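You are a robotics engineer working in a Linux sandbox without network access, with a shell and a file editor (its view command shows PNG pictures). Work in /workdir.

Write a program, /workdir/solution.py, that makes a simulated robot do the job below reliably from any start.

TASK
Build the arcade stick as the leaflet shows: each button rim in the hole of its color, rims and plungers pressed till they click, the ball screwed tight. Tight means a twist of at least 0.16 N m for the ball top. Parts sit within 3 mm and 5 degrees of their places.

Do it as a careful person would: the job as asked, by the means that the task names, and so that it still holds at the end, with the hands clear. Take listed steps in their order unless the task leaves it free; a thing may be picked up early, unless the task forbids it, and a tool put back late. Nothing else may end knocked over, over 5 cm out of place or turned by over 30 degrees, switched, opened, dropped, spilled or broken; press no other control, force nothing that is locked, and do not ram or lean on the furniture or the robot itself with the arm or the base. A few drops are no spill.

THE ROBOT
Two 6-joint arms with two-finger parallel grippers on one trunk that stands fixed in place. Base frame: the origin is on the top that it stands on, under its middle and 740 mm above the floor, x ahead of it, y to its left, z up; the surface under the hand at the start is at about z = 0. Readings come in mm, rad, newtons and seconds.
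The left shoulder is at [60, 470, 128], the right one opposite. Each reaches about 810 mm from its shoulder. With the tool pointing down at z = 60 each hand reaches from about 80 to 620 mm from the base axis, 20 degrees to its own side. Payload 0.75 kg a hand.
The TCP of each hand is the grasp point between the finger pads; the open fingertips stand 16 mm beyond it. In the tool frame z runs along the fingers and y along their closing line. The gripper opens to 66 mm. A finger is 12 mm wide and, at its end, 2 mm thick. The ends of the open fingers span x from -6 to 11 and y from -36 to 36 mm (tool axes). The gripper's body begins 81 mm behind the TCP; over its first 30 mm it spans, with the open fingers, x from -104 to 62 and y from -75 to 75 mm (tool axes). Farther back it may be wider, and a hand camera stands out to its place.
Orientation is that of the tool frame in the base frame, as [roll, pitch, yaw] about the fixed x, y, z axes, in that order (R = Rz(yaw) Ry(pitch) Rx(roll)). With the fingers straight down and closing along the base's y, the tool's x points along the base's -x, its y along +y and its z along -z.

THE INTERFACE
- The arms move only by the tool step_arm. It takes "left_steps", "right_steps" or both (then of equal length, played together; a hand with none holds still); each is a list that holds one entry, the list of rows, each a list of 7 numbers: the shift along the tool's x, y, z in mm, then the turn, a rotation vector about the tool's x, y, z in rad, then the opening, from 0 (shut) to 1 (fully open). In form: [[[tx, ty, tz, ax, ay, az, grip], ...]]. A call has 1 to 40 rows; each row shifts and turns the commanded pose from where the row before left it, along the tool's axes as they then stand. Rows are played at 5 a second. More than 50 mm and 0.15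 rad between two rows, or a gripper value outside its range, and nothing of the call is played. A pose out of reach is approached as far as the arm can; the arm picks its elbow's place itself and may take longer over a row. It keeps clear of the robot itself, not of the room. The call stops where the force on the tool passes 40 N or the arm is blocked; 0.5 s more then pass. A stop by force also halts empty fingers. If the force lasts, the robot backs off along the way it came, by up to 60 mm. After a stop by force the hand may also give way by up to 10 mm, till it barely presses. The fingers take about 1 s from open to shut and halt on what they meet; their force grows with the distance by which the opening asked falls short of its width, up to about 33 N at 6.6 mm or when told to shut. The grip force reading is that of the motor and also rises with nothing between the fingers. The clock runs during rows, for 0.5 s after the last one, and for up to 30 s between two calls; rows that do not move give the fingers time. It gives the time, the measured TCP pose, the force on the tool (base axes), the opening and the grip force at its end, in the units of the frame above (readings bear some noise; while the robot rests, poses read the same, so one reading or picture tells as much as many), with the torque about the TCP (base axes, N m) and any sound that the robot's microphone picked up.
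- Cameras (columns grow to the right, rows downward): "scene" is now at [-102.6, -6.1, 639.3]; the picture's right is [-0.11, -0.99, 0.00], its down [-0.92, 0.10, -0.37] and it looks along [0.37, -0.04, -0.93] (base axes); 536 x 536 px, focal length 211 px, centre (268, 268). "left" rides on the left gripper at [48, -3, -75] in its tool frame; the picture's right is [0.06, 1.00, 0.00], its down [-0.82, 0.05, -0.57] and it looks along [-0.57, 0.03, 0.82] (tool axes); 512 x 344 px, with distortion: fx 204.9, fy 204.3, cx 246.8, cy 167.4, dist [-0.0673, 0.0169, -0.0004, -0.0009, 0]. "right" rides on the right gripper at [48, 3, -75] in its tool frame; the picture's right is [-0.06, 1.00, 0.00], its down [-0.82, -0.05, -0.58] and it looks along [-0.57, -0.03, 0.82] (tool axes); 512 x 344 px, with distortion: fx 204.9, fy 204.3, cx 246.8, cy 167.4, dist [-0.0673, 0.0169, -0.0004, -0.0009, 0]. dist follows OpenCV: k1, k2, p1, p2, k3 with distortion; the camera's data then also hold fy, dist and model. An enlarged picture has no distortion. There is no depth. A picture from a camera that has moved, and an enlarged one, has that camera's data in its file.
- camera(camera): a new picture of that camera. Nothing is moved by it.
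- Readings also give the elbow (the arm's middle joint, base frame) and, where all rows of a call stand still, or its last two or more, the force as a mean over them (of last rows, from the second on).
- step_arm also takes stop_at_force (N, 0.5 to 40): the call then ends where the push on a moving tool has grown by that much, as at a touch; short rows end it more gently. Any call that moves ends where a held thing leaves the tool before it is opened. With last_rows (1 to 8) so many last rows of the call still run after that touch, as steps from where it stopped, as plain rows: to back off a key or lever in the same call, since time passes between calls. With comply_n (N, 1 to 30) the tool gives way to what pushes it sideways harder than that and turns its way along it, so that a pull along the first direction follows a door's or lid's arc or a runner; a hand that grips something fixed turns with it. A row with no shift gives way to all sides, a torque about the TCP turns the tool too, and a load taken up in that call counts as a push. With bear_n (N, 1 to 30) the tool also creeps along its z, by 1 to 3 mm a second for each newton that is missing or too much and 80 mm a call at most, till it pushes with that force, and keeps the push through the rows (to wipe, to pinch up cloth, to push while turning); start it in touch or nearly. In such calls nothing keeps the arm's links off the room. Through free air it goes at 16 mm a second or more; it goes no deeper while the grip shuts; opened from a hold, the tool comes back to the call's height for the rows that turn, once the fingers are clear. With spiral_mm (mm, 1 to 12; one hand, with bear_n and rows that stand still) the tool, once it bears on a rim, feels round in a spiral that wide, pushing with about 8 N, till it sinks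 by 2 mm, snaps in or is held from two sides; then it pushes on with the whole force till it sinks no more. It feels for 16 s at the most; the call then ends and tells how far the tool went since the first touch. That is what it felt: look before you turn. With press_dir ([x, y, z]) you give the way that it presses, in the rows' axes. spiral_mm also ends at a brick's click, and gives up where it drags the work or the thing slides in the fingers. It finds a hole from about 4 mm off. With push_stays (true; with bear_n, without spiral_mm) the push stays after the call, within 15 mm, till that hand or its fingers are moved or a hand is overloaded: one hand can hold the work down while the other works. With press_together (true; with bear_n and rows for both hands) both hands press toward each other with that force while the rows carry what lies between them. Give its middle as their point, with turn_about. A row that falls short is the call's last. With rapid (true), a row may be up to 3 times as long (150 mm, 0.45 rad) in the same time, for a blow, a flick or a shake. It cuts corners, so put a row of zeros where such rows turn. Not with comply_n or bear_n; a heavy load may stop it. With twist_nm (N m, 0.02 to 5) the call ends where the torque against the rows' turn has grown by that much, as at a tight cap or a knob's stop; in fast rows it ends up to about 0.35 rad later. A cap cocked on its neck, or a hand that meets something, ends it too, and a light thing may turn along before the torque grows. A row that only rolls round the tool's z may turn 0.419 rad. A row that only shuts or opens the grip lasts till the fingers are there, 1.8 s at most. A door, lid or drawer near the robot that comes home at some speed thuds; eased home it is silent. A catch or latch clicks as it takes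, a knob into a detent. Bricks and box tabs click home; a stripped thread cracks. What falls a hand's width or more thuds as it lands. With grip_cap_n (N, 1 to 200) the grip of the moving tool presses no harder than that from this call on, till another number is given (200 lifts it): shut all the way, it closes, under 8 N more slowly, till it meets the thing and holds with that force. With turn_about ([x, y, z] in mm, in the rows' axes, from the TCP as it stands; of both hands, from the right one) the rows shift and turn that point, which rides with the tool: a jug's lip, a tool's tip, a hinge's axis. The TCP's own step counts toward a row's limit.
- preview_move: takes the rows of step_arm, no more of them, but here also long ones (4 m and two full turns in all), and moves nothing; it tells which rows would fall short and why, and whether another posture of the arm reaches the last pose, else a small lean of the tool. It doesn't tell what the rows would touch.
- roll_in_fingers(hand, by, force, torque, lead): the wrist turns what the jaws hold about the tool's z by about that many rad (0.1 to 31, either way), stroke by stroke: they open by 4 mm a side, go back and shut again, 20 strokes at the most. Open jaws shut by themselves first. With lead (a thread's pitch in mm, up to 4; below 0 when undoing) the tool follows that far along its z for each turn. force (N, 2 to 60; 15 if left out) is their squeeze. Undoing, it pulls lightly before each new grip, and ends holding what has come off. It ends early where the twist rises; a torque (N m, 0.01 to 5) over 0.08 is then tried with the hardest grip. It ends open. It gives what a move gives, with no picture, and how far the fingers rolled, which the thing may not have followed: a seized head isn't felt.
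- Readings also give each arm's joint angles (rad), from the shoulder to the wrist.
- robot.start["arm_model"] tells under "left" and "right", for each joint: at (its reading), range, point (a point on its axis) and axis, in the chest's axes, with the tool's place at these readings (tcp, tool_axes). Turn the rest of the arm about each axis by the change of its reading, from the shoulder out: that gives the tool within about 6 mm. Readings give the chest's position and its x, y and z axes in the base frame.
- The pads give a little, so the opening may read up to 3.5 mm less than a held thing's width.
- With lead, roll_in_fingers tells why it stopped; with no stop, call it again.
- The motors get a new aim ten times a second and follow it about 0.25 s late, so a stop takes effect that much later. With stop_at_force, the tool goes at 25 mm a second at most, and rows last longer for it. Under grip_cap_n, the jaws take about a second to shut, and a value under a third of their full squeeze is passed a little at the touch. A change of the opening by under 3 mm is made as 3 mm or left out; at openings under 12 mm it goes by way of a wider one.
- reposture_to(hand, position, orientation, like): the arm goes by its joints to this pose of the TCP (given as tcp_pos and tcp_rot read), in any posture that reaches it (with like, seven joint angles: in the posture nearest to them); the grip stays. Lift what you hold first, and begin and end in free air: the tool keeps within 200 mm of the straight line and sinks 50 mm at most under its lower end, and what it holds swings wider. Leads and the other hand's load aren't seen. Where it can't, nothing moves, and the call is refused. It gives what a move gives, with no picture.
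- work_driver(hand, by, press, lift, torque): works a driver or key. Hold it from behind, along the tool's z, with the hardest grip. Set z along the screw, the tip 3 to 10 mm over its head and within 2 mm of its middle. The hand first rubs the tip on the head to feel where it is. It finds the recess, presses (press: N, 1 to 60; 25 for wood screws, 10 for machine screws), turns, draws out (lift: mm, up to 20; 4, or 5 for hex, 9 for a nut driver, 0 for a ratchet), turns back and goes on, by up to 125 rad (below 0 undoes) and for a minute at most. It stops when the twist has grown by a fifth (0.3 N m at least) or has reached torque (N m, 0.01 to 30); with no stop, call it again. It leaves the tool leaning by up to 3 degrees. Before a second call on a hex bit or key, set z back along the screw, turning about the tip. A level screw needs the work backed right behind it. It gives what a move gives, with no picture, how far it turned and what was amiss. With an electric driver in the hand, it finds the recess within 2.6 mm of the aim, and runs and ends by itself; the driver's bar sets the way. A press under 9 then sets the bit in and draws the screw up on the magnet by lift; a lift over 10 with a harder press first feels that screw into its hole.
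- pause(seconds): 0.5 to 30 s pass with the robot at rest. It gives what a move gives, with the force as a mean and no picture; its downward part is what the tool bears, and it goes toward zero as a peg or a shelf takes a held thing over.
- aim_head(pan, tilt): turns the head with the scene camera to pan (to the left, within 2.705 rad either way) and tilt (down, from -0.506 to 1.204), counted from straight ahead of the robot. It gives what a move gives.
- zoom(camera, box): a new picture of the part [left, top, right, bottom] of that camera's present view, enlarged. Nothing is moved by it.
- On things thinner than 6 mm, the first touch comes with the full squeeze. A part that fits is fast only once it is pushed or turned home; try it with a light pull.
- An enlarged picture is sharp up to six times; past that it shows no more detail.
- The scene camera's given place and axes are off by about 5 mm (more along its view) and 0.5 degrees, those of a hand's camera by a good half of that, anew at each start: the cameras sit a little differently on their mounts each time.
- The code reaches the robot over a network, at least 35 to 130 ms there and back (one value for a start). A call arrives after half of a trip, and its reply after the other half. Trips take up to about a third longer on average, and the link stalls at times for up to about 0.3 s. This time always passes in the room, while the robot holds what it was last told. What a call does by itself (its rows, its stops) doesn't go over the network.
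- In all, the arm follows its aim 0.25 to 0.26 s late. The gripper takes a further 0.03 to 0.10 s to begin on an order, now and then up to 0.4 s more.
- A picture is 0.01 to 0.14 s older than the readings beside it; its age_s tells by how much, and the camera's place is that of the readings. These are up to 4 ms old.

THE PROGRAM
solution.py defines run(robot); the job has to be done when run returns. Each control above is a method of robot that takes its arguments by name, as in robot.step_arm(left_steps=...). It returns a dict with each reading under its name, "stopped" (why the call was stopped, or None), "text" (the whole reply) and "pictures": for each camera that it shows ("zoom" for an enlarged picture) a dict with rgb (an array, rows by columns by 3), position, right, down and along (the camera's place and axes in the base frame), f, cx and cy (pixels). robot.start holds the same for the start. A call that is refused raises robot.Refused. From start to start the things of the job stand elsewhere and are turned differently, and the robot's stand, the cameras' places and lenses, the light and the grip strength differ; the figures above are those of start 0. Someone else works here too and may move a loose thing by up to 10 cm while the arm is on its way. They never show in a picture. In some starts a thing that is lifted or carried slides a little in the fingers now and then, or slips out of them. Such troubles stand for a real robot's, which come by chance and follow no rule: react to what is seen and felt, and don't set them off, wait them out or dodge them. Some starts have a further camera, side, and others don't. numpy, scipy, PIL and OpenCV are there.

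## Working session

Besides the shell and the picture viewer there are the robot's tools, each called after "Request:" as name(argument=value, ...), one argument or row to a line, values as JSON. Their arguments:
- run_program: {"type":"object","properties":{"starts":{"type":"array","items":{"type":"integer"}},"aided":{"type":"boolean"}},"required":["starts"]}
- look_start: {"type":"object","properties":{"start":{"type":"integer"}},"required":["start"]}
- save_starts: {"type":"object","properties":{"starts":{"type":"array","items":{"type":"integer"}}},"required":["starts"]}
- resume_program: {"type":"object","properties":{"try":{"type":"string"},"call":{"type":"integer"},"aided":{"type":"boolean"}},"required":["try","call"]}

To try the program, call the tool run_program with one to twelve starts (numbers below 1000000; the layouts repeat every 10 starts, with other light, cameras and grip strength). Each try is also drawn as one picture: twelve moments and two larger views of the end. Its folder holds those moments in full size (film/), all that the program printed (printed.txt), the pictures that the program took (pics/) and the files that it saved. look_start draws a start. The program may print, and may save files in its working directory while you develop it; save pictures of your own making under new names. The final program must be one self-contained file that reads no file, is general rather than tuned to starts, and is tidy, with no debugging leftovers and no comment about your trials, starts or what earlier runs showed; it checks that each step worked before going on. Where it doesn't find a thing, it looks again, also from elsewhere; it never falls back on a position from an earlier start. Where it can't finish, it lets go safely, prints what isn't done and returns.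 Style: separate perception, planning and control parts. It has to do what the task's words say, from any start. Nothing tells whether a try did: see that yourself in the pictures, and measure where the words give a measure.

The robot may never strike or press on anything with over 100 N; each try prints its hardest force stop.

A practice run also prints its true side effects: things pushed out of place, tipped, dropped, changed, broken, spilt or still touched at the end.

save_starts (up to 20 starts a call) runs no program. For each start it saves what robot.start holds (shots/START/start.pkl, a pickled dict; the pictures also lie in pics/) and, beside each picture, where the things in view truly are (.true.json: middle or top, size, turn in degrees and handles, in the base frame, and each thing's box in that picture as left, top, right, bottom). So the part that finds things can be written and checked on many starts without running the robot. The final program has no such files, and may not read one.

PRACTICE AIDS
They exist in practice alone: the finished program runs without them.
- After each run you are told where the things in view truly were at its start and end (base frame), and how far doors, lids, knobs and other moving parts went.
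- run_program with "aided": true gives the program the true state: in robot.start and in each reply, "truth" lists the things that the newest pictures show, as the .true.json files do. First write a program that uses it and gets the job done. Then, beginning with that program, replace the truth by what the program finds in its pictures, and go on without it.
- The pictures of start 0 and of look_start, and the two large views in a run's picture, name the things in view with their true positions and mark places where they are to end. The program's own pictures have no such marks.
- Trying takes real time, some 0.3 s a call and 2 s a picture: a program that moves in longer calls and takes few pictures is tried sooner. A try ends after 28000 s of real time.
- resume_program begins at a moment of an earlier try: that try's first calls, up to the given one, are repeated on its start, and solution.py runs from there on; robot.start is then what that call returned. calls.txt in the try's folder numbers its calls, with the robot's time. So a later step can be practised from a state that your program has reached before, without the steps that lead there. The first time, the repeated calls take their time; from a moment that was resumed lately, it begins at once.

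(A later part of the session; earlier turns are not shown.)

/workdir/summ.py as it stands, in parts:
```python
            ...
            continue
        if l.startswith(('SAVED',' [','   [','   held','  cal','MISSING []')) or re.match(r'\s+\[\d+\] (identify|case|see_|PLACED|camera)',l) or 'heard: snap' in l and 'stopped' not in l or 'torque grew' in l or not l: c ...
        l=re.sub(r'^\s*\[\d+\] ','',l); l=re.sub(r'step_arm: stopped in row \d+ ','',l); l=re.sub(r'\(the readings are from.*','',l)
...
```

Request:
run_program(
  starts=[113,114,115,116,117,118,119,120,121,122],
)

```text
start 113: the program ran to its end; ended at 1794 s after 1387 calls; force stops 0; side effects: none; picture: runs/030_start113/film.png
truly, at the start (base frame, mm): arcade stick case middle [183.0, -55.0, 47.0], turned -83.0 degrees; dust cover middle [385.0, -288.0, 15.0], turned -93.0 degrees; shaft sleeve middle [419.0, -432.0, 7.0], turned 91.0 degrees; red button rim middle [332.0, 137.0, 12.0], turned 157.0 degrees; yellow button rim middle [269.0, 244.0, 12.0], turned -54.0 degrees; green button rim middle [194.0, 243.0, 12.0], turned 173.0 degrees; blue button rim middle [119.0, 190.0, 12.0], turned -152.0 degrees; orange button rim middle [296.0, 428.0, 12.0], turned 82.0 degrees; purple button rim middle [267.0, 325.0, 12.0], turned -32.0 degrees; pink button rim middle [419.0, 220.0, 12.0], turned 168.0 degrees; teal button rim middle [336.0, 59.0, 12.0], turned -83.0 degrees; white plunger middle [218.0, -336.0, 11.0], turned 119.0 degrees; white plunger middle [253.0, -285.0, 11.0], turned 75.0 degrees; white plunger middle [322.0, -258.0, 11.0], turned 79.0 degrees; white plunger middle [452.0, -392.0, 11.0], turned 30.0 degrees; white plunger middle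 [333.0, -78.0, 11.0], turned -93.0 degrees
truly, at the end (base frame, mm): arcade stick case middle [182.0, -52.0, 47.0], turned -83.0 degrees; dust cover middle [150.0, 37.0, 54.0], turned -30.0 degrees; shaft sleeve middle [151.0, 37.0, 69.0], turned -92.0 degrees; red button rim middle [180.0, -40.0, 48.0], turned 176.0 degrees; yellow button rim middle [196.0, -86.0, 48.0], turned 23.0 degrees; green button rim middle [199.0, -134.0, 48.0], turned 107.0 degrees; blue button rim middle [130.0, -42.0, 48.0], turned -135.0 degrees; orange button rim middle [146.0, -89.0, 48.0], turned 128.0 degrees; purple button rim middle [148.0, -137.0, 48.0], turned 25.0 degrees; pink button rim middle [251.0, -115.0, 48.0], turned -173.0 degrees; teal button rim middle [256.0, -159.0, 48.0], turned -84.0 degrees; white plunger middle [146.0, -89.0, 56.0], turned 120.0 degrees; white plunger middle [196.0, -86.0, 56.0], turned 107.0 degrees; white plunger middle [199.0, -134.0, 56.0], turned 107.0 degrees; white plunger middle [148.0, -137.0, 56.0], turned 89.0 degrees; white plunger middle [180.0, -40.0, 56.0], turned -65.0 degrees

start 114: the program ran to its end; ended at 1453 s after 1126 calls; force stops 0; side effects: none; picture: runs/030_start114/film.png
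truly, at the start (base frame, mm): arcade stick case middle [255.0, -50.0, 47.0], turned -90.0 degrees; dust cover middle [367.0, -284.0, 15.0], turned -87.0 degrees; shaft sleeve middle [424.0, -156.0, 14.0], turned -61.0 degrees; red button rim middle [64.0, 322.0, 12.0], turned 175.0 degrees; yellow button rim middle [219.0, 239.0, 12.0], turned -109.0 degrees; green button rim middle [258.0, 164.0, 12.0], turned -162.0 degrees; blue button rim middle [217.0, 316.0, 12.0], turned -125.0 degrees; orange button rim middle [328.0, 249.0, 12.0], turned 76.0 degrees; purple button rim middle [129.0, 316.0, 12.0], turned 69.0 degrees; pink button rim middle [26.0, 220.0, 12.0], turned -73.0 degrees; teal button rim middle [137.0, 249.0, 12.0], turned -86.0 degrees; white plunger middle [36.0, -164.0, 11.0], turned 46.0 degrees; white plunger middle [300.0, -264.0, 11.0], turned -1.0 degrees; white plunger middle [265.0, -329.0, 11.0], turned -63.0 degrees; white plunger middle [102.0, -237.0, 11.0], turned 28.0 degrees; white plunger middle [377.0, -208.0, 11.0], turned 122.0 degrees
truly, at the end (base frame, mm): arcade stick case middle [255.0, -50.0, 47.0], turned -90.0 degrees; dust cover middle [235.0, 42.0, 54.0], turned -75.0 degrees; shaft sleeve middle [235.0, 42.0, 69.0], turned 18.0 degrees; red button rim middle [255.0, -38.0, 48.0], turned -13.0 degrees; yellow button rim middle [265.0, -86.0, 48.0], turned -171.0 degrees; green button rim middle [261.0, -134.0, 48.0], turned -85.0 degrees; blue button rim middle [205.0, -34.0, 48.0], turned -64.0 degrees; orange button rim middle [215.0, -82.0, 48.0], turned 1.0 degrees; purple button rim middle [211.0, -130.0, 48.0], turned -59.0 degrees; pink button rim middle [315.0, -122.0, 48.0], turned -131.0 degrees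; white plunger middle [215.0, -82.0, 56.0], turned 12.0 degrees; white plunger middle [265.0, -86.0, 56.0], turned 15.0 degrees; white plunger middle [255.0, -38.0, 56.0], turned -36.0 degrees; white plunger middle [205.0, -34.0, 56.0], turned 29.0 degrees; white plunger middle [261.0, -134.0, 56.0], turned 134.0 degrees; white plunger middle [211.0, -130.0, 56.0], turned -150.0 degrees

start 115: the program ran to its end; ended at 1596 s after 1195 calls; force stops 0; side effects: none; picture: runs/030_start115/film.png
truly, at the start (base frame, mm): arcade stick case middle [325.0, -8.0, 47.0], turned -91.0 degrees; dust cover middle [398.0, -237.0, 15.0], turned -90.0 degrees; shaft sleeve middle [347.0, -268.0, 14.0], turned 177.0 degrees; red button rim middle [184.0, 3.0, 12.0], turned -44.0 degrees; yellow button rim middle [104.0, 202.0, 12.0], turned -166.0 degrees; green button rim middle [369.0, 240.0, 12.0], turned 55.0 degrees; blue button rim middle [214.0, 410.0, 12.0], turned 84.0 degrees; orange button rim middle [459.0, 293.0, 12.0], turned -37.0 degrees; purple button rim middle [451.0, 421.0, 12.0], turned -123.0 degrees; pink button rim middle [231.0, 317.0, 12.0], turned 85.0 degrees; teal button rim middle [164.0, 184.0, 12.0], turned 156.0 degrees; white plunger middle [340.0, -455.0, 11.0], turned 5.0 degrees; white plunger middle [542.0, -276.0, 11.0], turned 47.0 degrees; white plunger middle [78.0, -51.0, 11.0], turned -15.0 degrees; white plunger middle [245.0, -240.0, 11.0], turned 35.0 degrees; white plunger middle [411.0, -471.0, 11.0], turned -126.0 degrees
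truly, at the end (base frame, mm): arcade stick case middle [321.0, -3.0, 47.0], turned -89.0 degrees; dust cover middle [300.0, 89.0, 54.0], turned -82.0 degrees; shaft sleeve middle [300.0, 89.0, 69.0], turned -119.0 degrees; red button rim middle [321.0, 9.0, 48.0], turned 55.0 degrees; yellow button rim middle [331.0, -39.0, 48.0], turned 136.0 degrees; green button rim middle [328.0, -87.0, 48.0], turned 132.0 degrees; blue button rim middle [271.0, 13.0, 48.0], turned -112.0 degrees; orange button rim middle [281.0, -35.0, 48.0], turned -94.0 degrees; purple button rim middle [278.0, -83.0, 48.0], turned -114.0 degrees; pink button rim middle [382.0, -74.0, 48.0], turned -22.0 degrees; teal button rim middle [382.0, -118.0, 48.0], turned 97.0 degrees; white plunger middle [331.0, -39.0, 56.0], turned -83.0 degrees; white plunger middle [278.0, -83.0, 56.0], turned 83.0 degrees; white plunger middle [271.0, 13.0, 56.0], turned -45.0 degrees; white plunger middle [328.0, -87.0, 56.0], turned 35.0 degrees; white plunger middle [321.0, 9.0, 56.0], turned 87.0 degrees

start 116: the program ran to its end; ended at 1450 s after 1167 calls; force stops 0; side effects: none; picture: runs/030_start116/film.png
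truly, at the start (base frame, mm): arcade stick case middle [341.0, 9.0, 47.0], turned -1.0 degrees; dust cover middle [420.0, -244.0, 15.0], turned -98.0 degrees; shaft sleeve middle [299.0, -402.0, 14.0], turned -11.0 degrees; red button rim middle [461.0, 273.0, 12.0], turned -141.0 degrees; yellow button rim middle [251.0, 161.0, 12.0], turned 136.0 degrees; green button rim middle [426.0, 147.0, 12.0], turned 74.0 degrees; blue button rim middle [238.0, 299.0, 12.0], turned 63.0 degrees; orange button rim middle [477.0, 390.0, 12.0], turned -19.0 degrees; purple button rim middle [154.0, 237.0, 12.0], turned 87.0 degrees; pink button rim middle [302.0, 275.0, 12.0], turned -131.0 degrees; teal button rim middle [174.0, 326.0, 12.0], turned 125.0 degrees; white plunger middle [277.0, -172.0, 11.0], turned -54.0 degrees; white plunger middle [589.0, -363.0, 11.0], turned -162.0 degrees; white plunger middle [134.0, -117.0, 11.0], turned 176.0 degrees; white plunger middle [220.0, -256.0, 11.0], turned -161.0 degrees; white plunger middle [143.0, 56.0, 11.0], turned -179.0 degrees
truly, at the end (base frame, mm): arcade stick case middle [340.0, 7.0, 47.0], turned 0.0 degrees; dust cover middle [248.0, -12.0, 54.0], turned 32.0 degrees; red button rim middle [328.0, 8.0, 48.0], turned -51.0 degrees; yellow button rim middle [376.0, 17.0, 48.0], turned 95.0 degrees; green button rim middle [424.0, 13.0, 48.0], turned 104.0 degrees; blue button rim middle [324.0, -42.0, 48.0], turned -13.0 degrees; orange button rim middle [372.0, -33.0, 48.0], turned -84.0 degrees; purple button rim middle [420.0, -37.0, 48.0], turned 174.0 degrees; pink button rim middle [412.0, 67.0, 48.0], turned -25.0 degrees; white plunger middle [424.0, 13.0, 56.0], turned -151.0 degrees; white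 plunger middle [376.0, 17.0, 56.0], turned -121.0 degrees; white plunger middle [328.0, 8.0, 56.0], turned 85.0 degrees; white plunger middle [420.0, -37.0, 56.0], turned 91.0 degrees; white plunger middle [324.0, -42.0, 56.0], turned -91.0 degrees; white plunger middle [372.0, -33.0, 56.0], turned -78.0 degrees; ball top middle [248.0, -12.0, 100.0], turned 133.0 degrees

start 117: the program ran to its end; ended at 1469 s after 1120 calls; force stops 0; side effects: none; picture: runs/030_start117/film.png
truly, at the start (base frame, mm): arcade stick case middle [280.0, 0.0, 47.0], turned -97.0 degrees; dust cover middle [432.0, -224.0, 15.0], turned -99.0 degrees; shaft sleeve middle [525.0, -288.0, 14.0], turned 21.0 degrees; red button rim middle [154.0, 226.0, 12.0], turned -145.0 degrees; yellow button rim middle [426.0, 266.0, 12.0], turned 106.0 degrees; green button rim middle [264.0, 286.0, 12.0], turned 37.0 degrees; blue button rim middle [366.0, 247.0, 12.0], turned -67.0 degrees; orange button rim middle [406.0, 408.0, 12.0], turned 101.0 degrees; purple button rim middle [554.0, 268.0, 12.0], turned 74.0 degrees; pink button rim middle [429.0, -18.0, 12.0], turned -63.0 degrees; teal button rim middle [456.0, 166.0, 12.0], turned -89.0 degrees; white plunger middle [87.0, -105.0, 11.0], turned 1.0 degrees; white plunger middle [157.0, -242.0, 11.0], turned -80.0 degrees; white plunger middle [130.0, -80.0, 11.0], turned 168.0 degrees; white plunger middle [307.0, -227.0, 11.0], turned -131.0 degrees; white plunger middle [275.0, -351.0, 11.0], turned -81.0 degrees
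truly, at the end (base frame, mm): arcade stick case middle [280.0, 1.0, 47.0], turned -97.0 degrees; dust cover middle [271.0, 95.0, 54.0], turned -83.0 degrees; shaft sleeve middle [271.0, 94.0, 69.0], turned 55.0 degrees; red button rim middle [281.0, 13.0, 48.0], turned -69.0 degrees; yellow button rim middle [285.0, -36.0, 48.0], turned 50.0 degrees; green button rim middle [275.0, -83.0, 48.0], turned 130.0 degrees; blue button rim middle [232.0, 23.0, 48.0], turned -99.0 degrees; orange button rim middle [236.0, -26.0, 48.0], turned 27.0 degrees; purple button rim middle [226.0, -73.0, 48.0], turned 104.0 degrees; pink button rim middle [330.0, -78.0, 48.0], turned -50.0 degrees; teal button rim middle [325.0, -121.0, 48.0], turned -105.0 degrees; white plunger middle [232.0, 23.0, 56.0], turned -22.0 degrees; white plunger middle [226.0, -73.0, 56.0], turned -78.0 degrees; white plunger middle [236.0, -26.0, 56.0], turned 109.0 degrees; white plunger middle [275.0, -83.0, 56.0], turned -118.0 degrees; white plunger middle [285.0, -36.0, 56.0], turned -49.0 degrees

start 118: the program ran to its end; ended at 1443 s after 1112 calls; force stops 0; side effects: none; picture: runs/030_start118/film.png
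truly, at the start (base frame, mm): arcade stick case middle [312.0, -10.0, 47.0], turned 87.0 degrees; dust cover middle [459.0, -180.0, 15.0], turned -92.0 degrees; shaft sleeve middle [150.0, -104.0, 14.0], turned -169.0 degrees; red button rim middle [470.0, 196.0, 12.0], turned -3.0 degrees; yellow button rim middle [132.0, 20.0, 12.0], turned -59.0 degrees; green button rim middle [164.0, 278.0, 12.0], turned -8.0 degrees; blue button rim middle [392.0, 380.0, 12.0], turned 130.0 degrees; orange button rim middle [263.0, 410.0, 12.0], turned 166.0 degrees; purple button rim middle [312.0, 286.0, 12.0], turned 113.0 degrees; pink button rim middle [241.0, 232.0, 12.0], turned -158.0 degrees; teal button rim middle [310.0, 208.0, 12.0], turned 16.0 degrees; white plunger middle [264.0, -244.0, 11.0], turned -18.0 degrees; white plunger middle [525.0, -349.0, 11.0], turned 126.0 degrees; white plunger middle [98.0, -224.0, 11.0], turned 62.0 degrees; white plunger middle [159.0, -42.0, 11.0], turned -178.0 degrees; white plunger middle [454.0, 96.0, 11.0], turned -8.0 degrees
truly, at the end (base frame, mm): arcade stick case middle [306.0, -74.0, 47.0], turned 87.0 degrees; dust cover middle [322.0, -167.0, 54.0], turned -76.0 degrees; shaft sleeve middle [321.0, -167.0, 69.0], turned 163.0 degrees; red button rim middle [305.0, -86.0, 48.0], turned -44.0 degrees; yellow button rim middle [298.0, -38.0, 48.0], turned -91.0 degrees; green button rim middle [304.0, 10.0, 48.0], turned 66.0 degrees; blue button rim middle [355.0, -92.0, 48.0], turned -95.0 degrees; orange button rim middle [347.0, -44.0, 48.0], turned -123.0 degrees; purple button rim middle [354.0, 4.0, 48.0], turned -157.0 degrees; pink button rim middle [249.0, 1.0, 48.0], turned -69.0 degrees;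 teal button rim middle [251.0, 45.0, 48.0], turned -5.0 degrees; white plunger middle [355.0, -92.0, 56.0], turned -11.0 degrees; white plunger middle [298.0, -38.0, 56.0], turned 170.0 degrees; white plunger middle [305.0, -86.0, 56.0], turned 32.0 degrees; white plunger middle [347.0, -44.0, 56.0], turned 93.0 degrees; white plunger middle [304.0, 10.0, 56.0], turned -21.0 degrees

start 119: the program ran to its end; ended at 1356 s after 1075 calls; force stops 0; side effects: none; picture: runs/030_start119/film.png
truly, at the start (base frame, mm): arcade stick case middle [289.0, 3.0, 47.0], turned -95.0 degrees; dust cover middle [418.0, -226.0, 15.0], turned -86.0 degrees; shaft sleeve middle [375.0, -432.0, 14.0], turned -16.0 degrees; red button rim middle [443.0, 26.0, 12.0], turned 119.0 degrees; yellow button rim middle [152.0, 322.0, 12.0], turned -125.0 degrees; green button rim middle [231.0, 250.0, 12.0], turned 89.0 degrees; blue button rim middle [89.0, 168.0, 12.0], turned 101.0 degrees; orange button rim middle [343.0, 313.0, 12.0], turned 6.0 degrees; purple button rim middle [157.0, 211.0, 12.0], turned -79.0 degrees; pink button rim middle [485.0, 398.0, 12.0], turned 4.0 degrees; teal button rim middle [424.0, -48.0, 12.0], turned 0.0 degrees; white plunger middle [266.0, -409.0, 11.0], turned 142.0 degrees; white plunger middle [101.0, -76.0, 11.0], turned 98.0 degrees; white plunger middle [475.0, -150.0, 11.0], turned 28.0 degrees; white plunger middle [57.0, -112.0, 11.0], turned -78.0 degrees; white plunger middle [427.0, -158.0, 11.0], turned 149.0 degrees
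truly, at the end (base frame, mm): arcade stick case middle [290.0, 2.0, 47.0], turned -95.0 degrees; dust cover middle [278.0, 95.0, 54.0], turned -87.0 degrees; red button rim middle [291.0, 14.0, 48.0], turned 88.0 degrees; yellow button rim middle [296.0, -35.0, 48.0], turned 29.0 degrees; green button rim middle [288.0, -83.0, 48.0], turned 177.0 degrees; blue button rim middle [242.0, 22.0, 48.0], turned 152.0 degrees; orange button rim middle [247.0, -26.0, 48.0], turned -45.0 degrees; purple button rim middle [238.0, -74.0, 48.0], turned 59.0 degrees; pink button rim middle [343.0, -76.0, 48.0], turned -94.0 degrees; teal button rim middle [338.0, -119.0, 48.0], turned -3.0 degrees; white plunger middle [296.0, -35.0, 56.0], turned 144.0 degrees; white plunger middle [242.0, 22.0, 56.0], turned 104.0 degrees; white plunger middle [238.0, -74.0, 56.0], turned 57.0 degrees; white plunger middle [247.0, -26.0, 56.0], turned -96.0 degrees; white plunger middle [291.0, 14.0, 56.0], turned 177.0 degrees; white plunger middle [288.0, -83.0, 56.0], turned -175.0 degrees

start 120: the program ran to its end; ended at 1164 s after 911 calls; force stops 1, the hardest at 40 N; side effects: none; picture: runs/030_start120/film.png
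truly, at the start (base frame, mm): arcade stick case middle [208.0, -60.0, 47.0], turned -89.0 degrees; dust cover middle [370.0, -267.0, 15.0], turned -86.0 degrees; shaft sleeve middle [303.0, -456.0, 14.0], turned -64.0 degrees; red button rim middle [253.0, 264.0, 12.0], turned -81.0 degrees; yellow button rim middle [11.0, 285.0, 12.0], turned 122.0 degrees; green button rim middle [316.0, 261.0, 12.0], turned -148.0 degrees; blue button rim middle [327.0, 137.0, 12.0], turned -165.0 degrees; orange button rim middle [491.0, 220.0, 12.0], turned 63.0 degrees; purple button rim middle [70.0, 165.0, 12.0], turned -130.0 degrees; pink button rim middle [414.0, -49.0, 12.0], turned 152.0 degrees; teal button rim middle [401.0, 266.0, 12.0], turned 40.0 degrees; white plunger middle [55.0, -240.0, 11.0], turned -169.0 degrees; white plunger middle [402.0, -175.0, 11.0], turned -86.0 degrees; white plunger middle [6.0, -124.0, 11.0], turned -115.0 degrees; white plunger middle [257.0, -325.0, 11.0], turned 109.0 degrees; white plunger middle [433.0, -456.0, 11.0], turned 101.0 degrees
truly, at the end (base frame, mm): arcade stick case middle [208.0, -60.0, 47.0], turned -89.0 degrees; dust cover middle [370.0, -267.0, 15.0], turned -86.0 degrees; shaft sleeve middle [303.0, -456.0, 14.0], turned -64.0 degrees; red button rim middle [208.0, -48.0, 48.0], turned -135.0 degrees; yellow button rim middle [219.0, -95.0, 48.0], turned -10.0 degrees; green button rim middle [216.0, -143.0, 48.0], turned -55.0 degrees; blue button rim middle [158.0, -45.0, 48.0], turned -134.0 degrees; orange button rim middle [169.0, -93.0, 48.0], turned 17.0 degrees; purple button rim middle [166.0, -141.0, 48.0], turned 163.0 degrees; pink button rim middle [270.0, -130.0, 48.0], turned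 166.0 degrees; teal button rim middle [271.0, -174.0, 48.0], turned 98.0 degrees; white plunger middle [208.0, -48.0, 56.0], turned 177.0 degrees; white plunger middle [166.0, -141.0, 56.0], turned -55.0 degrees; white plunger middle [169.0, -93.0, 56.0], turned -118.0 degrees; white plunger middle [219.0, -95.0, 56.0], turned 136.0 degrees; white plunger middle [216.0, -143.0, 56.0], turned 165.0 degrees

start 121: the program ran to its end; ended at 1388 s after 1040 calls; force stops 0; side effects: none; picture: runs/030_start121/film.png
truly, at the start (base frame, mm): arcade stick case middle [266.0, 38.0, 47.0], turned -153.0 degrees; dust cover middle [382.0, -157.0, 15.0], turned -90.0 degrees; shaft sleeve middle [122.0, -137.0, 14.0], turned -7.0 degrees; red button rim middle [39.0, 306.0, 12.0], turned 122.0 degrees; yellow button rim middle [317.0, 407.0, 12.0], turned 5.0 degrees; green button rim middle [325.0, 347.0, 12.0], turned -160.0 degrees; blue button rim middle [205.0, 245.0, 12.0], turned 155.0 degrees; orange button rim middle [247.0, 339.0, 12.0], turned 71.0 degrees; purple button rim middle [128.0, 263.0, 12.0], turned -92.0 degrees; pink button rim middle [165.0, 361.0, 12.0], turned 72.0 degrees; teal button rim middle [285.0, 254.0, 12.0], turned 3.0 degrees; white plunger middle [445.0, -376.0, 11.0], turned 60.0 degrees; white plunger middle [584.0, -210.0, 11.0], turned 163.0 degrees; white plunger middle [289.0, -296.0, 11.0], turned 146.0 degrees; white plunger middle [263.0, -388.0, 11.0], turned 166.0 degrees; white plunger middle [467.0, -197.0, 11.0], turned -44.0 degrees
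truly, at the end (base frame, mm): arcade stick case middle [266.0, 38.0, 47.0], turned -153.0 degrees; dust cover middle [339.0, 97.0, 54.0], turned 45.0 degrees; red button rim middle [277.0, 44.0, 48.0], turned -103.0 degrees; yellow button rim middle [239.0, 13.0, 48.0], turned 63.0 degrees; green button rim middle [194.0, -5.0, 48.0], turned 156.0 degrees; blue button rim middle [258.0, 90.0, 48.0], turned 139.0 degrees; orange button rim middle [220.0, 59.0, 48.0], turned 42.0 degrees; purple button rim middle [175.0, 41.0, 48.0], turned -108.0 degrees; pink button rim middle [229.0, -48.0, 48.0], turned -136.0 degrees; teal button rim middle [190.0, -68.0, 48.0], turned 77.0 degrees; white plunger middle [239.0, 13.0, 56.0], turned -12.0 degrees; white plunger middle [258.0, 90.0, 56.0], turned -155.0 degrees; white plunger middle [194.0, -5.0, 56.0], turned 174.0 degrees; white plunger middle [277.0, 44.0, 56.0], turned 119.0 degrees; white plunger middle [220.0, 59.0, 56.0], turned -48.0 degrees; white plunger middle [175.0, 41.0, 56.0], turned 42.0 degrees

start 122: the program ran to its end; ended at 886 s after 463 calls; force stops 0; side effects: none; picture: runs/030_start122/film.png
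truly, at the start (base frame, mm): arcade stick case middle [286.0, 12.0, 47.0], turned -92.0 degrees; dust cover middle [459.0, -138.0, 15.0], turned -93.0 degrees; shaft sleeve middle [166.0, -385.0, 14.0], turned -162.0 degrees; red button rim middle [373.0, 288.0, 12.0], turned 66.0 degrees; yellow button rim middle [407.0, 209.0, 12.0], turned -19.0 degrees; green button rim middle [375.0, 467.0, 12.0], turned 33.0 degrees; blue button rim middle [307.0, 270.0, 12.0], turned 63.0 degrees; orange button rim middle [435.0, 44.0, 12.0], turned 56.0 degrees; purple button rim middle [148.0, 284.0, 12.0], turned -35.0 degrees; pink button rim middle [248.0, 231.0, 12.0], turned 70.0 degrees; teal button rim middle [432.0, 143.0, 12.0], turned -161.0 degrees; white plunger middle [142.0, 38.0, 11.0], turned 139.0 degrees; white plunger middle [306.0, -279.0, 11.0], turned 179.0 degrees; white plunger middle [359.0, -454.0, 11.0], turned 9.0 degrees; white plunger middle [524.0, -304.0, 11.0], turned -149.0 degrees; white plunger middle [85.0, -155.0, 11.0], turned -38.0 degrees
truly, at the end (base frame, mm): arcade stick case middle [286.0, 12.0, 47.0], turned -92.0 degrees; dust cover middle [459.0, -138.0, 15.0], turned -93.0 degrees; shaft sleeve middle [166.0, -385.0, 14.0], turned -162.0 degrees; red button rim middle [373.0, 288.0, 12.0], turned 66.0 degrees; yellow button rim middle [407.0, 209.0, 12.0], turned -19.0 degrees; green button rim middle [375.0, 467.0, 12.0], turned 33.0 degrees; blue button rim middle [307.0, 270.0, 12.0], turned 63.0 degrees; orange button rim middle [435.0, 44.0, 12.0], turned 56.0 degrees; purple button rim middle [148.0, 284.0, 12.0], turned -35.0 degrees; pink button rim middle [343.0, -62.0, 48.0], turned 9.0 degrees; teal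 button rim middle [341.0, -106.0, 48.0], turned -162.0 degrees; white plunger middle [142.0, 38.0, 11.0], turned 139.0 degrees; white plunger middle [306.0, -279.0, 11.0], turned 179.0 degrees; white plunger middle [359.0, -454.0, 11.0], turned 9.0 degrees; white plunger middle [524.0, -304.0, 11.0], turned -149.0 degrees; white plunger middle [85.0, -155.0, 11.0], turned -38.0 degrees
```

```bash
cd /workdir && python3 summ.py 030 | cut -c1-150 | head -120
```

```text
===== 030_start113 done 19
(0) [218] MISSING ['yellow rim']
(0) [223] recognize fit teal rim 0.87 moved [-0.5 -0.  -0.7  0.   0.   0. ] mid [327.8  55.4  11.1]
(1) [269] recognize fit pink rim 0.98 moved [ 0.7 -0.7 -0.1  0.   0.   0. ] mid [414.3 213.9  11.6]
(2) [312] recognize fit green rim 0.9 moved [ 0.3  0.2 -0.   0.   0.   0. ] mid [189.9 241.9  11.3]
(3) [372] recognize fit yellow rim 0.98 moved [ 0.1 -0.7 -0.   0.   0.   0. ] mid [265.  240.9  11.5]
(4) [418] recognize fit red rim 0.83 moved [ 0.2 -0.2  0.1  0.   0.   0. ] mid [325.9 132.9  11.7]
(5) [459] recognize fit purple rim 0.93 moved [-0.1  0.1 -0.1  0.   0.   0. ] mid [264.  321.7  11.4]
(6) [518] recognize fit orange rim 0.92 moved [-0.1  0.  -0.1  0.   0.   0. ] mid [294.9 424.3  11.3]
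(7) [558] recognize fit blue rim 0.85 moved [ 0.4 -0.5  1.2  0.   0.   0. ] mid [113.3 189.7  11.9]
(8) [604] recognize fit black plunger 0.97 moved [-0.6 -1.   0.6 -2.   0.7 -0.4] mid [ 301.2 -501.8   10.5]
(9) [642] via black plunger in the pink rim 
(9) [645] recognize fit black plunger 0.95 moved [-1.3  3.4  3.4 -1.6 -1.4  0.8] mid [347.6 -30.7   7.7]
(9) [668] recognize fit black plunger 0.97 moved [-0.4  0.8  2.  -0.   1.1 -0.8] mid [  18.6 -198.2    9.4]
(10) [711] recognize fit white plunger 0.96 moved [-1.6  0.7  0.1  0.   0.   0. ] mid [ 309.  -261.7   12.2]
(11) [750] recognize fit white plunger 0.99 moved [-1.7 -0.3  0.8  0.   0.   0. ] mid [ 238.8 -288.    12.3]
(12) [789] recognize fit white plunger 0.93 moved [0.2 0.  0.6 0.  0.  0. ] mid [323.1 -81.6  11.3]
(13) [828] recognize fit white plunger 0.98 moved [-0.3 -0.2 -1.1  0.   0.   0. ] mid [ 437.  -397.1   11.8]
(14) [869] recognize fit white plunger 1.0 moved [-0.7 -1.9 -1.3  0.   0.   0. ] mid [ 203.2 -338.4   11.7]
(15) [908] recognize fit white plunger 1.0 moved [-1.6 -0.8 -0.7  0.   0.   0. ] mid [ 106.  -292.4   12.5]
(16) [952] recognize fit dust cover 1.0 moved [-1.7 -1.2  1.5  0.   0.   0. ] mid [ 370.9 -292.4   14.5]
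(17) [983] via sleeve on the shaft 
(17) [986] recognize fit sleeve 0.96 moved [-1.4  0.3  4.9 -0.  -0.7  0.1] mid [ 403.5 -436.7    7.7]
(17) [1010] recognize fit sleeve 0.96 moved [ 0.3 -0.8  0.2  0.4  0.4  0.4] mid [379.2 -70.5   7.3]
(18) [1042] via ball on the shaft 
(18) [1046] recognize fit ball 0.96 moved [ 0.7 -1.3  4.   0.   0.   0. ] mid [ 199.3 -473.7   17.7]
(18) [1070] recognize fit ball 1.0 moved [ 1.1 -0.6  0.6  0.   0.   0. ] mid [311.5  40.3  17.3]
(19) [1387] END 1387 1793.6 1656.499035358429
===== 030_start114 done 19
(0) [139] recognize fit teal rim 0.88 moved [-0.1 -0.9 -0.2  0.   0.   0. ] mid [141.1 247.   11. ]
(0) [151] teal rim in its hole: the case is not where it was
(0) [177] recognize fit teal rim 0.94 moved [-0.7 -0.9 -0.5  0.   0.   0. ] mid [349.6 479.   10.8]
(1) [224] recognize fit pink rim 0.93 moved [-1.4 -0.3 -0.6  0.   0.   0. ] mid [ 30.3 217.3  11.5]
(2) [272] recognize fit green rim 0.96 moved [-0.4 -0.9 -0.9  0.   0.   0. ] mid [262.7 162.   11. ]
(3) [334] recognize fit yellow rim 0.94 moved [-0.3 -1.1 -0.9  0.   0.   0. ] mid [223.2 235.8  11.1]
(4) [376] recognize fit red rim 0.9 moved [ 0.  -1.2 -0.2  0.   0.   0. ] mid [ 67.7 319.1  11.1]
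(5) [419] recognize fit purple rim 0.93 moved [-0.6 -1.5 -0.6  0.   0.   0. ] mid [132.9 313.6  11.3]
(6) [466] recognize fit orange rim 0.9 moved [ 0.2 -0.8 -0.5  0.   0.   0. ] mid [333.4 247.1  11.1]
(7) [514] recognize fit blue rim 0.77 moved [-0.2 -1.2 -0.2  0.   0.   0. ] mid [221.8 313.1  11.8]
(8) [556] via black plunger in the teal rim 
(8) [560] recognize fit black plunger 0.93 moved [-0.1  0.4 -0.3  0.4 -0.1  0.6] mid [ 220.9 -334.8    7.5]
(8) [583] recognize fit black plunger 0.95 moved [ 4.6 -1.1  1.4 -0.8  0.  -0.3] mid [ 315.7 -412.7    9.1]
(9) [620] via black plunger in the pink rim 
(9) [623] recognize fit black plunger 0.92 moved [-0.5 -0.4  1.2  0.2 -0.1  0.3] mid [ 163.  -294.3    7.7]
(9) [646] recognize fit black plunger 0.97 moved [ 0.9 -0.4  2.5 -0.7  0.  -0.6] mid [ 313.1 -412.1    9. ]
(10) [685] recognize fit white plunger 0.95 moved [1.  0.5 0.2 0.  0.  0. ] mid [ 382.6 -210.4   11.3]
(11) [725] recognize fit white plunger 0.97 moved [-0.1  1.6 -0.5  0.   0.   0. ] mid [ 304.4 -265.6   12. ]
(12) [768] recognize fit white plunger 0.97 moved [-0.7  2.  -2.   0.   0.   0. ] mid [ 269.2 -330.9   11.9]
(13) [808] recognize fit white plunger 0.95 moved [-0.1  0.5 -0.3  0.   0.   0. ] mid [ 289.1 -465.8   11.6]
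(14) [845] recognize fit white plunger 0.94 moved [-0.9  2.5 -2.4  0.   0.   0. ] mid [  40.7 -165.9   11.5]
(15) [885] recognize fit white plunger 0.95 moved [ 0.5  1.3 -2.9  0.   0.   0. ] mid [ 107.  -239.5   11.5]
(16) [929] recognize fit dust cover 1.0 moved [-0.1 -1.1  1.   0.   0.   0. ] mid [ 371.3 -285.8   13.1]
(17) [962] recognize fit sleeve 0.94 moved [ 0.4 -1.   1.3  0.   0.   0. ] mid [ 429.2 -157.9   13.9]
(18) [997] recognize fit ball 1.0 moved [-1.  -0.4  3.1  0.   0.   0. ] mid [ 460.1 -393.8   14.7]
(19) [1126] END 1126 1452.5 1334.2193269729614
===== 030_start115 done 19
(0) [131] recognize fit teal rim 0.97 moved [-0.   0.3  0.7  0.   0.   0. ] mid [161.9 183.7  10.8]
(1) [173] recognize fit pink rim 0.93 moved [ 0.   0.5 -0.1  0.   0.   0. ] mid [231.4 315.7  11.7]
(2) [216] recognize fit green rim 0.93 moved [-0.3 -0.5  0.1  0.   0.   0. ] mid [367.5 236.5  11.3]
(3) [260] recognize fit yellow rim 0.93 moved [ 0.6 -0.1  0.6  0.   0.   0. ] mid [102.9 203.1  11.4]
(4) [304] recognize fit red rim 0.89 moved [-0.7  0.7  0.7  0.   0.   0. ] mid [178.8   2.9  11.5]
(5) [347] recognize fit purple rim 0.08 moved [ 6.8 -2.6  0.6  0.   0.   0. ] mid [459.7 414.1  12.6]
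(5) [347] purple rim in its hole: the purple rim is not where it was
(5) [358] recognize fit purple rim 0.94 moved [-0.1 -0.1  0.4  0.   0.   0. ] mid [529.1 354.   12.7]
(6) [403] recognize fit orange rim 0.89 moved [-0.1 -0.2  0.5  0.   0.   0. ] mid [459.5 288.2  12.3]
(7) [446] recognize fit blue rim 0.85 moved [ 0.9 -0.1  0.1  0.   0.   0. ] mid [216.  409.1  11.3]
(8) [494] recognize fit black plunger 0.94 moved [0.9 0.6 2.1 0.9 0.2 0.3] mid [ 156.6 -295.7    9.4]
(8) [509] black plunger in the teal rim: the case is not where it was
(8) [535] recognize fit black plunger 0.97 moved [-0.1  1.4  0.1 -1.   1.   0.1] mid [141.9 -84.2   9.3]
(9) [576] recognize fit black plunger 0.93 moved [ 1.8  2.7  2.7  0.5 -1.8  0.7] mid [ 108.1 -335.3    9.4]
(9) [591] black plunger in the pink rim: the case is not where it was
(9) [618] recognize fit black plunger 0.97 moved [-2.1  3.4 -0.  -1.1  1.1 -1.3] mid [140.3 -82.5   9.4]
(10) [695] recognize fit white plunger 0.99 moved [-0.8  0.5 -1.4  0.   0.   0. ] mid [ 236.4 -241.    12. ]
(11) [733] recognize fit white plunger 0.99 moved [ 0.3 -0.3  0.3  0.   0.   0. ] mid [ 329.4 -456.9   12.3]
(12) [772] recognize fit white plunger 1.0 moved [ 1.  -0.1 -1.3  0.   0.   0. ] mid [ 400.3 -474.4   12. ]
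(13) [814] recognize fit white plunger 1.0 moved [ 2.   1.1 -1.3  0.   0.   0. ] mid [ 534.2 -281.5   12.5]
(14) [889] recognize fit white plunger 1.0 moved [ 0.9  1.9 -1.8  0.   0.   0. ] mid [452.6 -18.6  11.6]
(15) [933] recognize fit white plunger 1.0 moved [-1.  -1.8 -1.5  0.   0.   0. ] mid [ 72.7 -50.5  11.5]
(16) [978] recognize fit dust cover 1.0 moved [-0.3 -2.7  1.7  0.   0.   0. ] mid [ 390.2 -240.3   14.9]
(17) [1010] recognize fit sleeve 1.0 moved [ 0.5 -0.8  0.1  0.   0.   0. ] mid [ 338.9 -271.2   15.2]
(18) [1040] via ball on the shaft 
(18) [1044] recognize fit ball 0.99 moved [ 0.9 -0.1  1.6  0.   0.   0. ] mid [ 174.8 -193.4   15.7]
(18) [1068] recognize fit ball 1.0 moved [0.2 1.9 0.7 0.  0.  0. ] mid [150.2  83.5  16.4]
(19) [1195] END 1195 1595.9 1413.7914397716522
===== 030_start116 done 19
(0) [132] recognize fit teal rim 0.82 moved [4.1 5.2 0.1 0.  0.  0. ] mid [154.  326.7  12.1]
(0) [138] teal rim in its hole: the fingers missed the teal rim
(0) [149] recognize fit teal rim 0.89 moved [ 0.3 -0.4  0.6  0.   0.   0. ] mid [180.3 363.3  11.7]
(1) [194] recognize fit pink rim 0.97 moved [-0.7 -0.7 -0.1  0.   0.   0. ] mid [277.8 271.4  12.1]
(2) [238] recognize fit green rim 0.94 moved [-1.  -0.4  0.2  0.   0.   0. ] mid [404.  144.6  11.5]
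(3) [286] recognize fit yellow rim 0.97 moved [-0.6 -0.7 -0.2  0.   0.   0. ] mid [228.2 156.4  12. ]
(4) [327] recognize fit red rim 0.88 moved [-0.4 -0.5 -1.1  0.   0.   0. ] mid [437.3 272.3  11.2]
(5) [376] recognize fit purple rim 0.94 moved [-0.3 -0.1 -0.4  0.   0.   0. ] mid [130.4 231.9  11.7]
(6) [455] recognize fit orange rim 0.93 moved [ 0.4 -0.4 -0.5  0.   0.   0. ] mid [452.1 389.1  11.5]
(7) [519] recognize fit blue rim 0.91 moved [ 0.  -0.7  0.1  0.   0.   0. ] mid [214.4 294.5  12.2]
(8) [560] step_arm:  right hand out of reach, approached as far as the arm can: row 24 (row 24: the arm would meet the robot's body; short b
(8) [560] black plunger in the teal rim: the right hand did not get to its goal
(8) [567] recognize fit black plunger 0.93 moved [ 0.2 -0.4  1.1  1.3  0.7 -1.1] mid [  44.9 -338.1    8.2]
(9) [604] via black plunger in the pink rim 
(9) [608] recognize fit black plunger 0.94 moved [ 0.2  0.2 -0.  -0.   0.3  0.1] mid [ 193.3 -336.8    9.3]
(9) [632] recognize fit black plunger 0.97 moved [-7.   1.3  0.9  0.6 -0.   0.5] mid [ 103.1 -186.2    9.2]
(9) [640] step_arm:  left hand out of reach, approached as far as the arm can: row 15 (row 15: the arm is stretched; short by 10.0 mm and 0.
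(9) [640] black plunger in the pink rim: the left hand did not get to its goal
(9) [642] step_arm:  left hand out of reach, approached as far as the arm can: row 3 (row 3: the arm is stretched; short by 9.0 mm and 0.0 r
(9) [660] recognize fit black plunger 0.98 moved [-0.  -1.  -0.   0.4 -0.4  0.7] mid [117.8 125.9   9.4]
(10) [703] recognize fit white plunger 1.0 moved [-1.4  0.9 -0.2  0.   0.   0. ] mid [ 258.5 -176.2   11.3]
(11) [746] recognize fit white plunger 0.99 moved [-0.5  0.6 -0.1  0.   0.   0. ] mid [ 573.6 -362.9   13.1]
(12) [786] recognize fit white plunger 1.0 moved [-1.4  2.3 -0.9  0.   0.   0. ] mid [ 115.3 -123.2   11.8]
(13) [829] recognize fit white plunger 1.0 moved [-0.1  0.7 -1.1  0.   0.   0. ] mid [ 203.  -261.3   12.2]
(14) [869] recognize fit white plunger 0.99 moved [-0.3  0.1 -0.4  0.   0.   0. ] mid [ 499.3 -366.3   13. ]
(15) [931] recognize fit white plunger 1.0 moved [-1.1 -0.2  0.9  0.   0.   0. ] mid [120.7  51.1  11.7]
(16) [972] recognize fit dust cover 1.0 moved [-1.2 -0.8  1.   0.   0.   0. ] mid [ 403.1 -245.7   14.5]
(17) [1005] recognize fit sleeve 0.99 moved [-0.9  0.3 -2.   0.   0.   0. ] mid [ 284.4 -405.7   15.2]
(18) [1039] recognize fit ball 0.92 moved [-0.5  1.  -1.6  0.   0.   0. ] mid [ 386.7 -144.1   16. ]
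(19) [1167] END 1167 1449.5 1347.7307448387146
===== 030_start117 done 19
(0) [143] recognize fit teal rim 0.94 moved [-0.7 -0.3  0.5  0.   0.   0. ] mid [463.1 171.9  11.9]
(1) [190] recognize fit pink rim 0.94 moved [-0.7 -0.7 -0.8  0.   0.   0. ] mid [433.5 -10.9  11.5]
(2) [232] recognize fit green rim 0.89 moved [-0.3 -0.3 -0.1  0.   0.   0. ] mid [273.1 295.5  11.4]
(3) [278] recognize fit yellow rim 0.89 moved [-0.1 -0.6  0.2  0.   0.   0. ] mid [434.6 272.7  12.2]Exception ignored on flushing sys.stdout:
BrokenPipeError: [Errno 32] Broken pipe
```

```bash
cd /workdir && sed -i 's/(identify|case|see_|PLACED|camera)/(identify|case|see_|PLACED|camera|recognize)/' summ.py && sed -i 's/if l.startswith(.== .):/if l.startswith("== "):/' summ.py && python3 summ.py 030_start117 030_start118 030_start119 030_start12 | cut -c1-150 | head -90
```

```text
===== 030_start117 done 19
(8) [493] via black plunger in the teal rim 
(9) [555] via black plunger in the pink rim 
(18) [965] via ball on the shaft 
(19) [1120] END 1120 1468.7 1341.8583495616913
===== 030_start118 done 19
(0) [56] Looking around: the case was moved
(19) [1112] END 1112 1442.7 1274.1433899402618
===== 030_start119 done 19
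(9) [538] via black plunger in the pink rim 
(18) [918] via ball on the shaft 
(19) [1075] END 1075 1356.1 1252.9090325832367
===== 030_start120 done 15
(6) [436] (left hand): the force on the tool passed its limit at 40 N 
(6) [437] orange rim in its hole: the orange rim did not click
(9) [543] via black plunger in the pink rim 
(15) [841] (right hand): the arm was blocked (arm near the robot's body); the commanded pose is now the measured one stopped in row 29 (right
(15) [841] white plunger in the blue rim: the right hand did not get to its goal
(15) [846] step_arm:  right hand out of reach, approached as far as the arm can: row 27 (row 27: the arm would meet the robot's body; short b
(15) [846] white plunger in the blue rim: the right hand did not get to its goal
(15) [851] step_arm:  right hand out of reach, approached as far as the arm can: row 25 (row 25: the arm would meet the robot's body; short b
(15) [851] white plunger in the blue rim: the right hand did not get to its goal
(15) [856] step_arm:  right hand out of reach, approached as far as the arm can: row 25 (row 25: the arm would meet the robot's body; short b
(15) [856] white plunger in the blue rim: the right hand did not get to its goal
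(15) [861] step_arm:  right hand out of reach, approached as far as the arm can: row 25 (row 25: the arm would meet the robot's body; short b
(15) [861] white plunger in the blue rim: the right hand did not get to its goal
(15) [866] step_arm:  right hand out of reach, approached as far as the arm can: row 25 (row 25: the arm would meet the robot's body; short b
(15) [866] white plunger in the blue rim: the right hand did not get to its goal
(15) [871] step_arm:  right hand out of reach, approached as far as the arm can: row 25 (row 25: the arm would meet the robot's body; short b
(15) [871] white plunger in the blue rim: the right hand did not get to its goal
(15) [876] step_arm:  right hand out of reach, approached as far as the arm can: row 25 (row 25: the arm would meet the robot's body; short b
(15) [876] white plunger in the blue rim: the right hand did not get to its goal
(15) [881] step_arm:  right hand out of reach, approached as far as the arm can: row 25 (row 25: the arm would meet the robot's body; short b
(15) [881] white plunger in the blue rim: the right hand did not get to its goal
(15) [886] step_arm:  right hand out of reach, approached as far as the arm can: row 25 (row 25: the arm would meet the robot's body; short b
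(15) [886] white plunger in the blue rim: the right hand did not get to its goal
(15) [891] step_arm:  right hand out of reach, approached as far as the arm can: row 25 (row 25: the arm would meet the robot's body; short b
(15) [891] white plunger in the blue rim: the right hand did not get to its goal
(15) [896] step_arm:  right hand out of reach, approached as far as the arm can: row 25 (row 25: the arm would meet the robot's body; short b
(15) [896] white plunger in the blue rim: the right hand did not get to its goal
(15) [901] step_arm:  right hand out of reach, approached as far as the arm can: row 26 (row 26: the arm would meet the robot's body; short b
(15) [901] white plunger in the blue rim: the right hand did not get to its goal
(15) [906] step_arm:  right hand out of reach, approached as far as the arm can: row 25 (row 25: the arm would meet the robot's body; short b
(15) [906] white plunger in the blue rim: the right hand did not get to its goal
(15) [906] Stopped: too many tries.  Not done:
(15) [911] END 911 1163.7 949.371631860733
===== 030_start121 done 19
(5) [348] purple rim in its hole: the purple rim is not where it was
(18) [882] via ball on the shaft 
(19) [1040] END 1040 1388.3 1279.8417761325836
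===== 030_start122 done 2
(0) [212] MISSING ['green rim']
(2) [458] Stopped: no green rim was found that a hand can use.  Not done:
(2) [463] END 463 886.1 601.051194190979
```

```bash
cd /workdir && grep -n -E "^== |meet the robot|blocked|stretched" runs/030_start120/out.txt | sed -n '17,23p' | cut -c1-420; grep -n -E "meet the robot|blocked|stretched" -B2 runs/030_start116/out.txt | cut -c1-420; grep -h "  cal" runs/030_start11[36]/out.txt | cut -c1-200; grep -h "  cal" runs/030_start120/out.txt | cut -c1-200
```

```text
895:== [840] t=1012/854 white plunger in the blue rim from [  87.4 -342.8   12.9] [0. 0. 1.] arm 1 final cost 10.8 pick z [0.16, -0.59, -0.79] place z [-0.61, 0.0, -0.79]
896:  [841] step_arm: stopped in row 29 (right hand): the arm was blocked (arm near the robot's body); the commanded pose is now the measured one stopped in row 29 (right hand): the arm was blocked (arm near the robot's body); the commanded pose is now the measured one
900:== [844] t=1023/861 white plunger in the blue rim from [  87.4 -342.8   12.9] [0. 0. 1.] arm 1 final cost 10.8 pick z [0.16, -0.59, -0.79] place z [-0.61, 0.0, -0.79]
901:  [846] step_arm:  right hand out of reach, approached as far as the arm can: row 27 (row 27: the arm would meet the robot's body; short by 6.0 mm and 0.035 rad)
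905:== [849] t=1033/868 white plunger in the blue rim from [  87.4 -342.8   12.9] [0. 0. 1.] arm 1 final cost 10.8 pick z [0.16, -0.59, -0.79] place z [-0.61, 0.0, -0.79]
906:  [851] step_arm:  right hand out of reach, approached as far as the arm can: row 25 (row 25: the arm would meet the robot's body; short by 8.0 mm and 0.035 rad)
910:== [854] t=1044/875 white plunger in the blue rim from [  87.4 -342.8   12.9] [0. 0. 1.] arm 1 final cost 10.8 pick z [0.16, -0.59, -0.79] place z [-0.61, 0.0, -0.79]
556-== [558] t=669/578 black plunger in the teal rim from [  44.5 -337.8    6.8] [-0.5  0.9 -0. ] arm 1 final cost 23.2 pick z [0.3, -0.55, -0.78] place z [0.21, 0.77, -0.61]
557- [559] t=680/583 move left [315.7 463.6 200. ] off [ 0.9  1.2 -1.3 -0.1  0.1  0.2]
558:  [560] step_arm:  right hand out of reach, approached as far as the arm can: row 24 (row 24: the arm would meet the robot's body; short by 7.0 mm and 0.035 rad)
--
645-   [638] gap 0 -> 16.3 [ 103.6 -176.3   21.5]
646-   [639] rise 52.0 [ 104.7 -175.9   72.8]
647:  [640] step_arm:  left hand out of reach, approached as far as the arm can: row 15 (row 15: the arm is stretched; short by 10.0 mm and 0.035 rad)
648-black plunger in the pink rim: the left hand did not get to its goal
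649-SAVED trouble at call 640
650:  [642] step_arm:  left hand out of reach, approached as far as the arm can: row 3 (row 3: the arm is stretched; short by 9.0 mm and 0.0 rad)
  cal [0.12, 0.08, 0.06, 0.09, 0.07, 0.1, 0.08] [-2.  -0.  -0.   3.1 -0.3  0.2] [ 1.3  0.6 -1.2] [-1.4 -2.3  0.3] [0.13, 0.02]
  cal [0.14, 0.08, 0.06, 0.09, 0.07, 0.09, 0.09, 0.07] [-2.   0.1 -0.1  3.1 -0.2  0.1] [ 1.3  0.6 -1.4] [-1.5 -2.2  0.2] [0.11, -0.01]
  cal [0.14, 0.07, 0.05, 0.15, 0.07, 0.09, 0.06] [-0.   0.2 -0.  -2.3 -0.8 -3.9] [ 3.9  0.3 -5. ] [-19.6   2.4   0.7] [-0.13, -0.09]
  cal [0.14, 0.07, 0.05, 0.18, 0.07, 0.1, 0.06, 0.09] [ 0.   0.2 -0.1 -2.3 -0.7 -3.9] [ 4.   0.3 -5.2] [-19.4   2.4   0.5] [-0.15, -0.09]
  cal [0.14, 0.09, 0.1, 0.13, 0.12, 0.1, 0.17] [ 0.5  0.  -0.1  1.1 -2.2  1.3] [-0.4  0.6  3.9] [-35.8  -7.4   0.3] [-0.0, 0.14]
  cal [0.17, 0.08, 0.13, 0.14, 0.1, 0.2, 0.19, 0.27] [ 0.3  0.  -0.1  1.1 -2.2  1.1] [-0.3  0.4  3.8] [-34.4  -6.4   0.3] [0.08, 0.12]
  cal [0.09, 0.05, 0.08, 0.1, 0.12, 0.07, 0.1] [ 0.4 -0.1 -0.2  1.6 -2.2  5. ] [-3.7  3.2  2.4] [-22.4  -8.3  -0.4] [0.01, 0.05]
  cal [0.15, 0.06, 0.08, 0.12, 0.15, 0.07, 0.09, 0.13] [ 0.3 -0.1 -0.2  1.6 -2.2  4.9] [-3.7  3.2  2.6] [-22.8  -8.2  -0.3] [-0.02, 0.05]
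  cal [0.16, 0.07, 0.09, 0.09, 0.1, 0.06, 0.08] [ 1.4 -0.4 -0.1 -4.4  0.3  2.3] [1.3 1.3 4.3] [-8.6  7.6 -0. ] [-0.09, -0.02]
  cal [0.14, 0.07, 0.08, 0.1, 0.14, 0.08, 0.07, 0.08] [ 1.5 -0.4 -0.1 -4.4  0.2  2.4] [1.3 1.3 4.2] [-9.3  7.1  0. ] [-0.09, 0.03]
  cal [0.18, 0.07, 0.12, 0.09, 0.11, 0.1, 0.08] [ 1.5  0.6 -0.1 -2.2 -0.7 -1.7] [-2.1 -1.8  3.3] [-5.5  3.7  0.4] [-0.22, -0.56]
  cal [0.22, 0.08, 0.09, 0.09, 0.1, 0.1, 0.08, 0.1] [ 1.5  0.6 -0.  -2.2 -0.7 -1.6] [-2.1 -1.8  3.3] [-5.4  3.8  0.3] [-0.19, -0.57]
```

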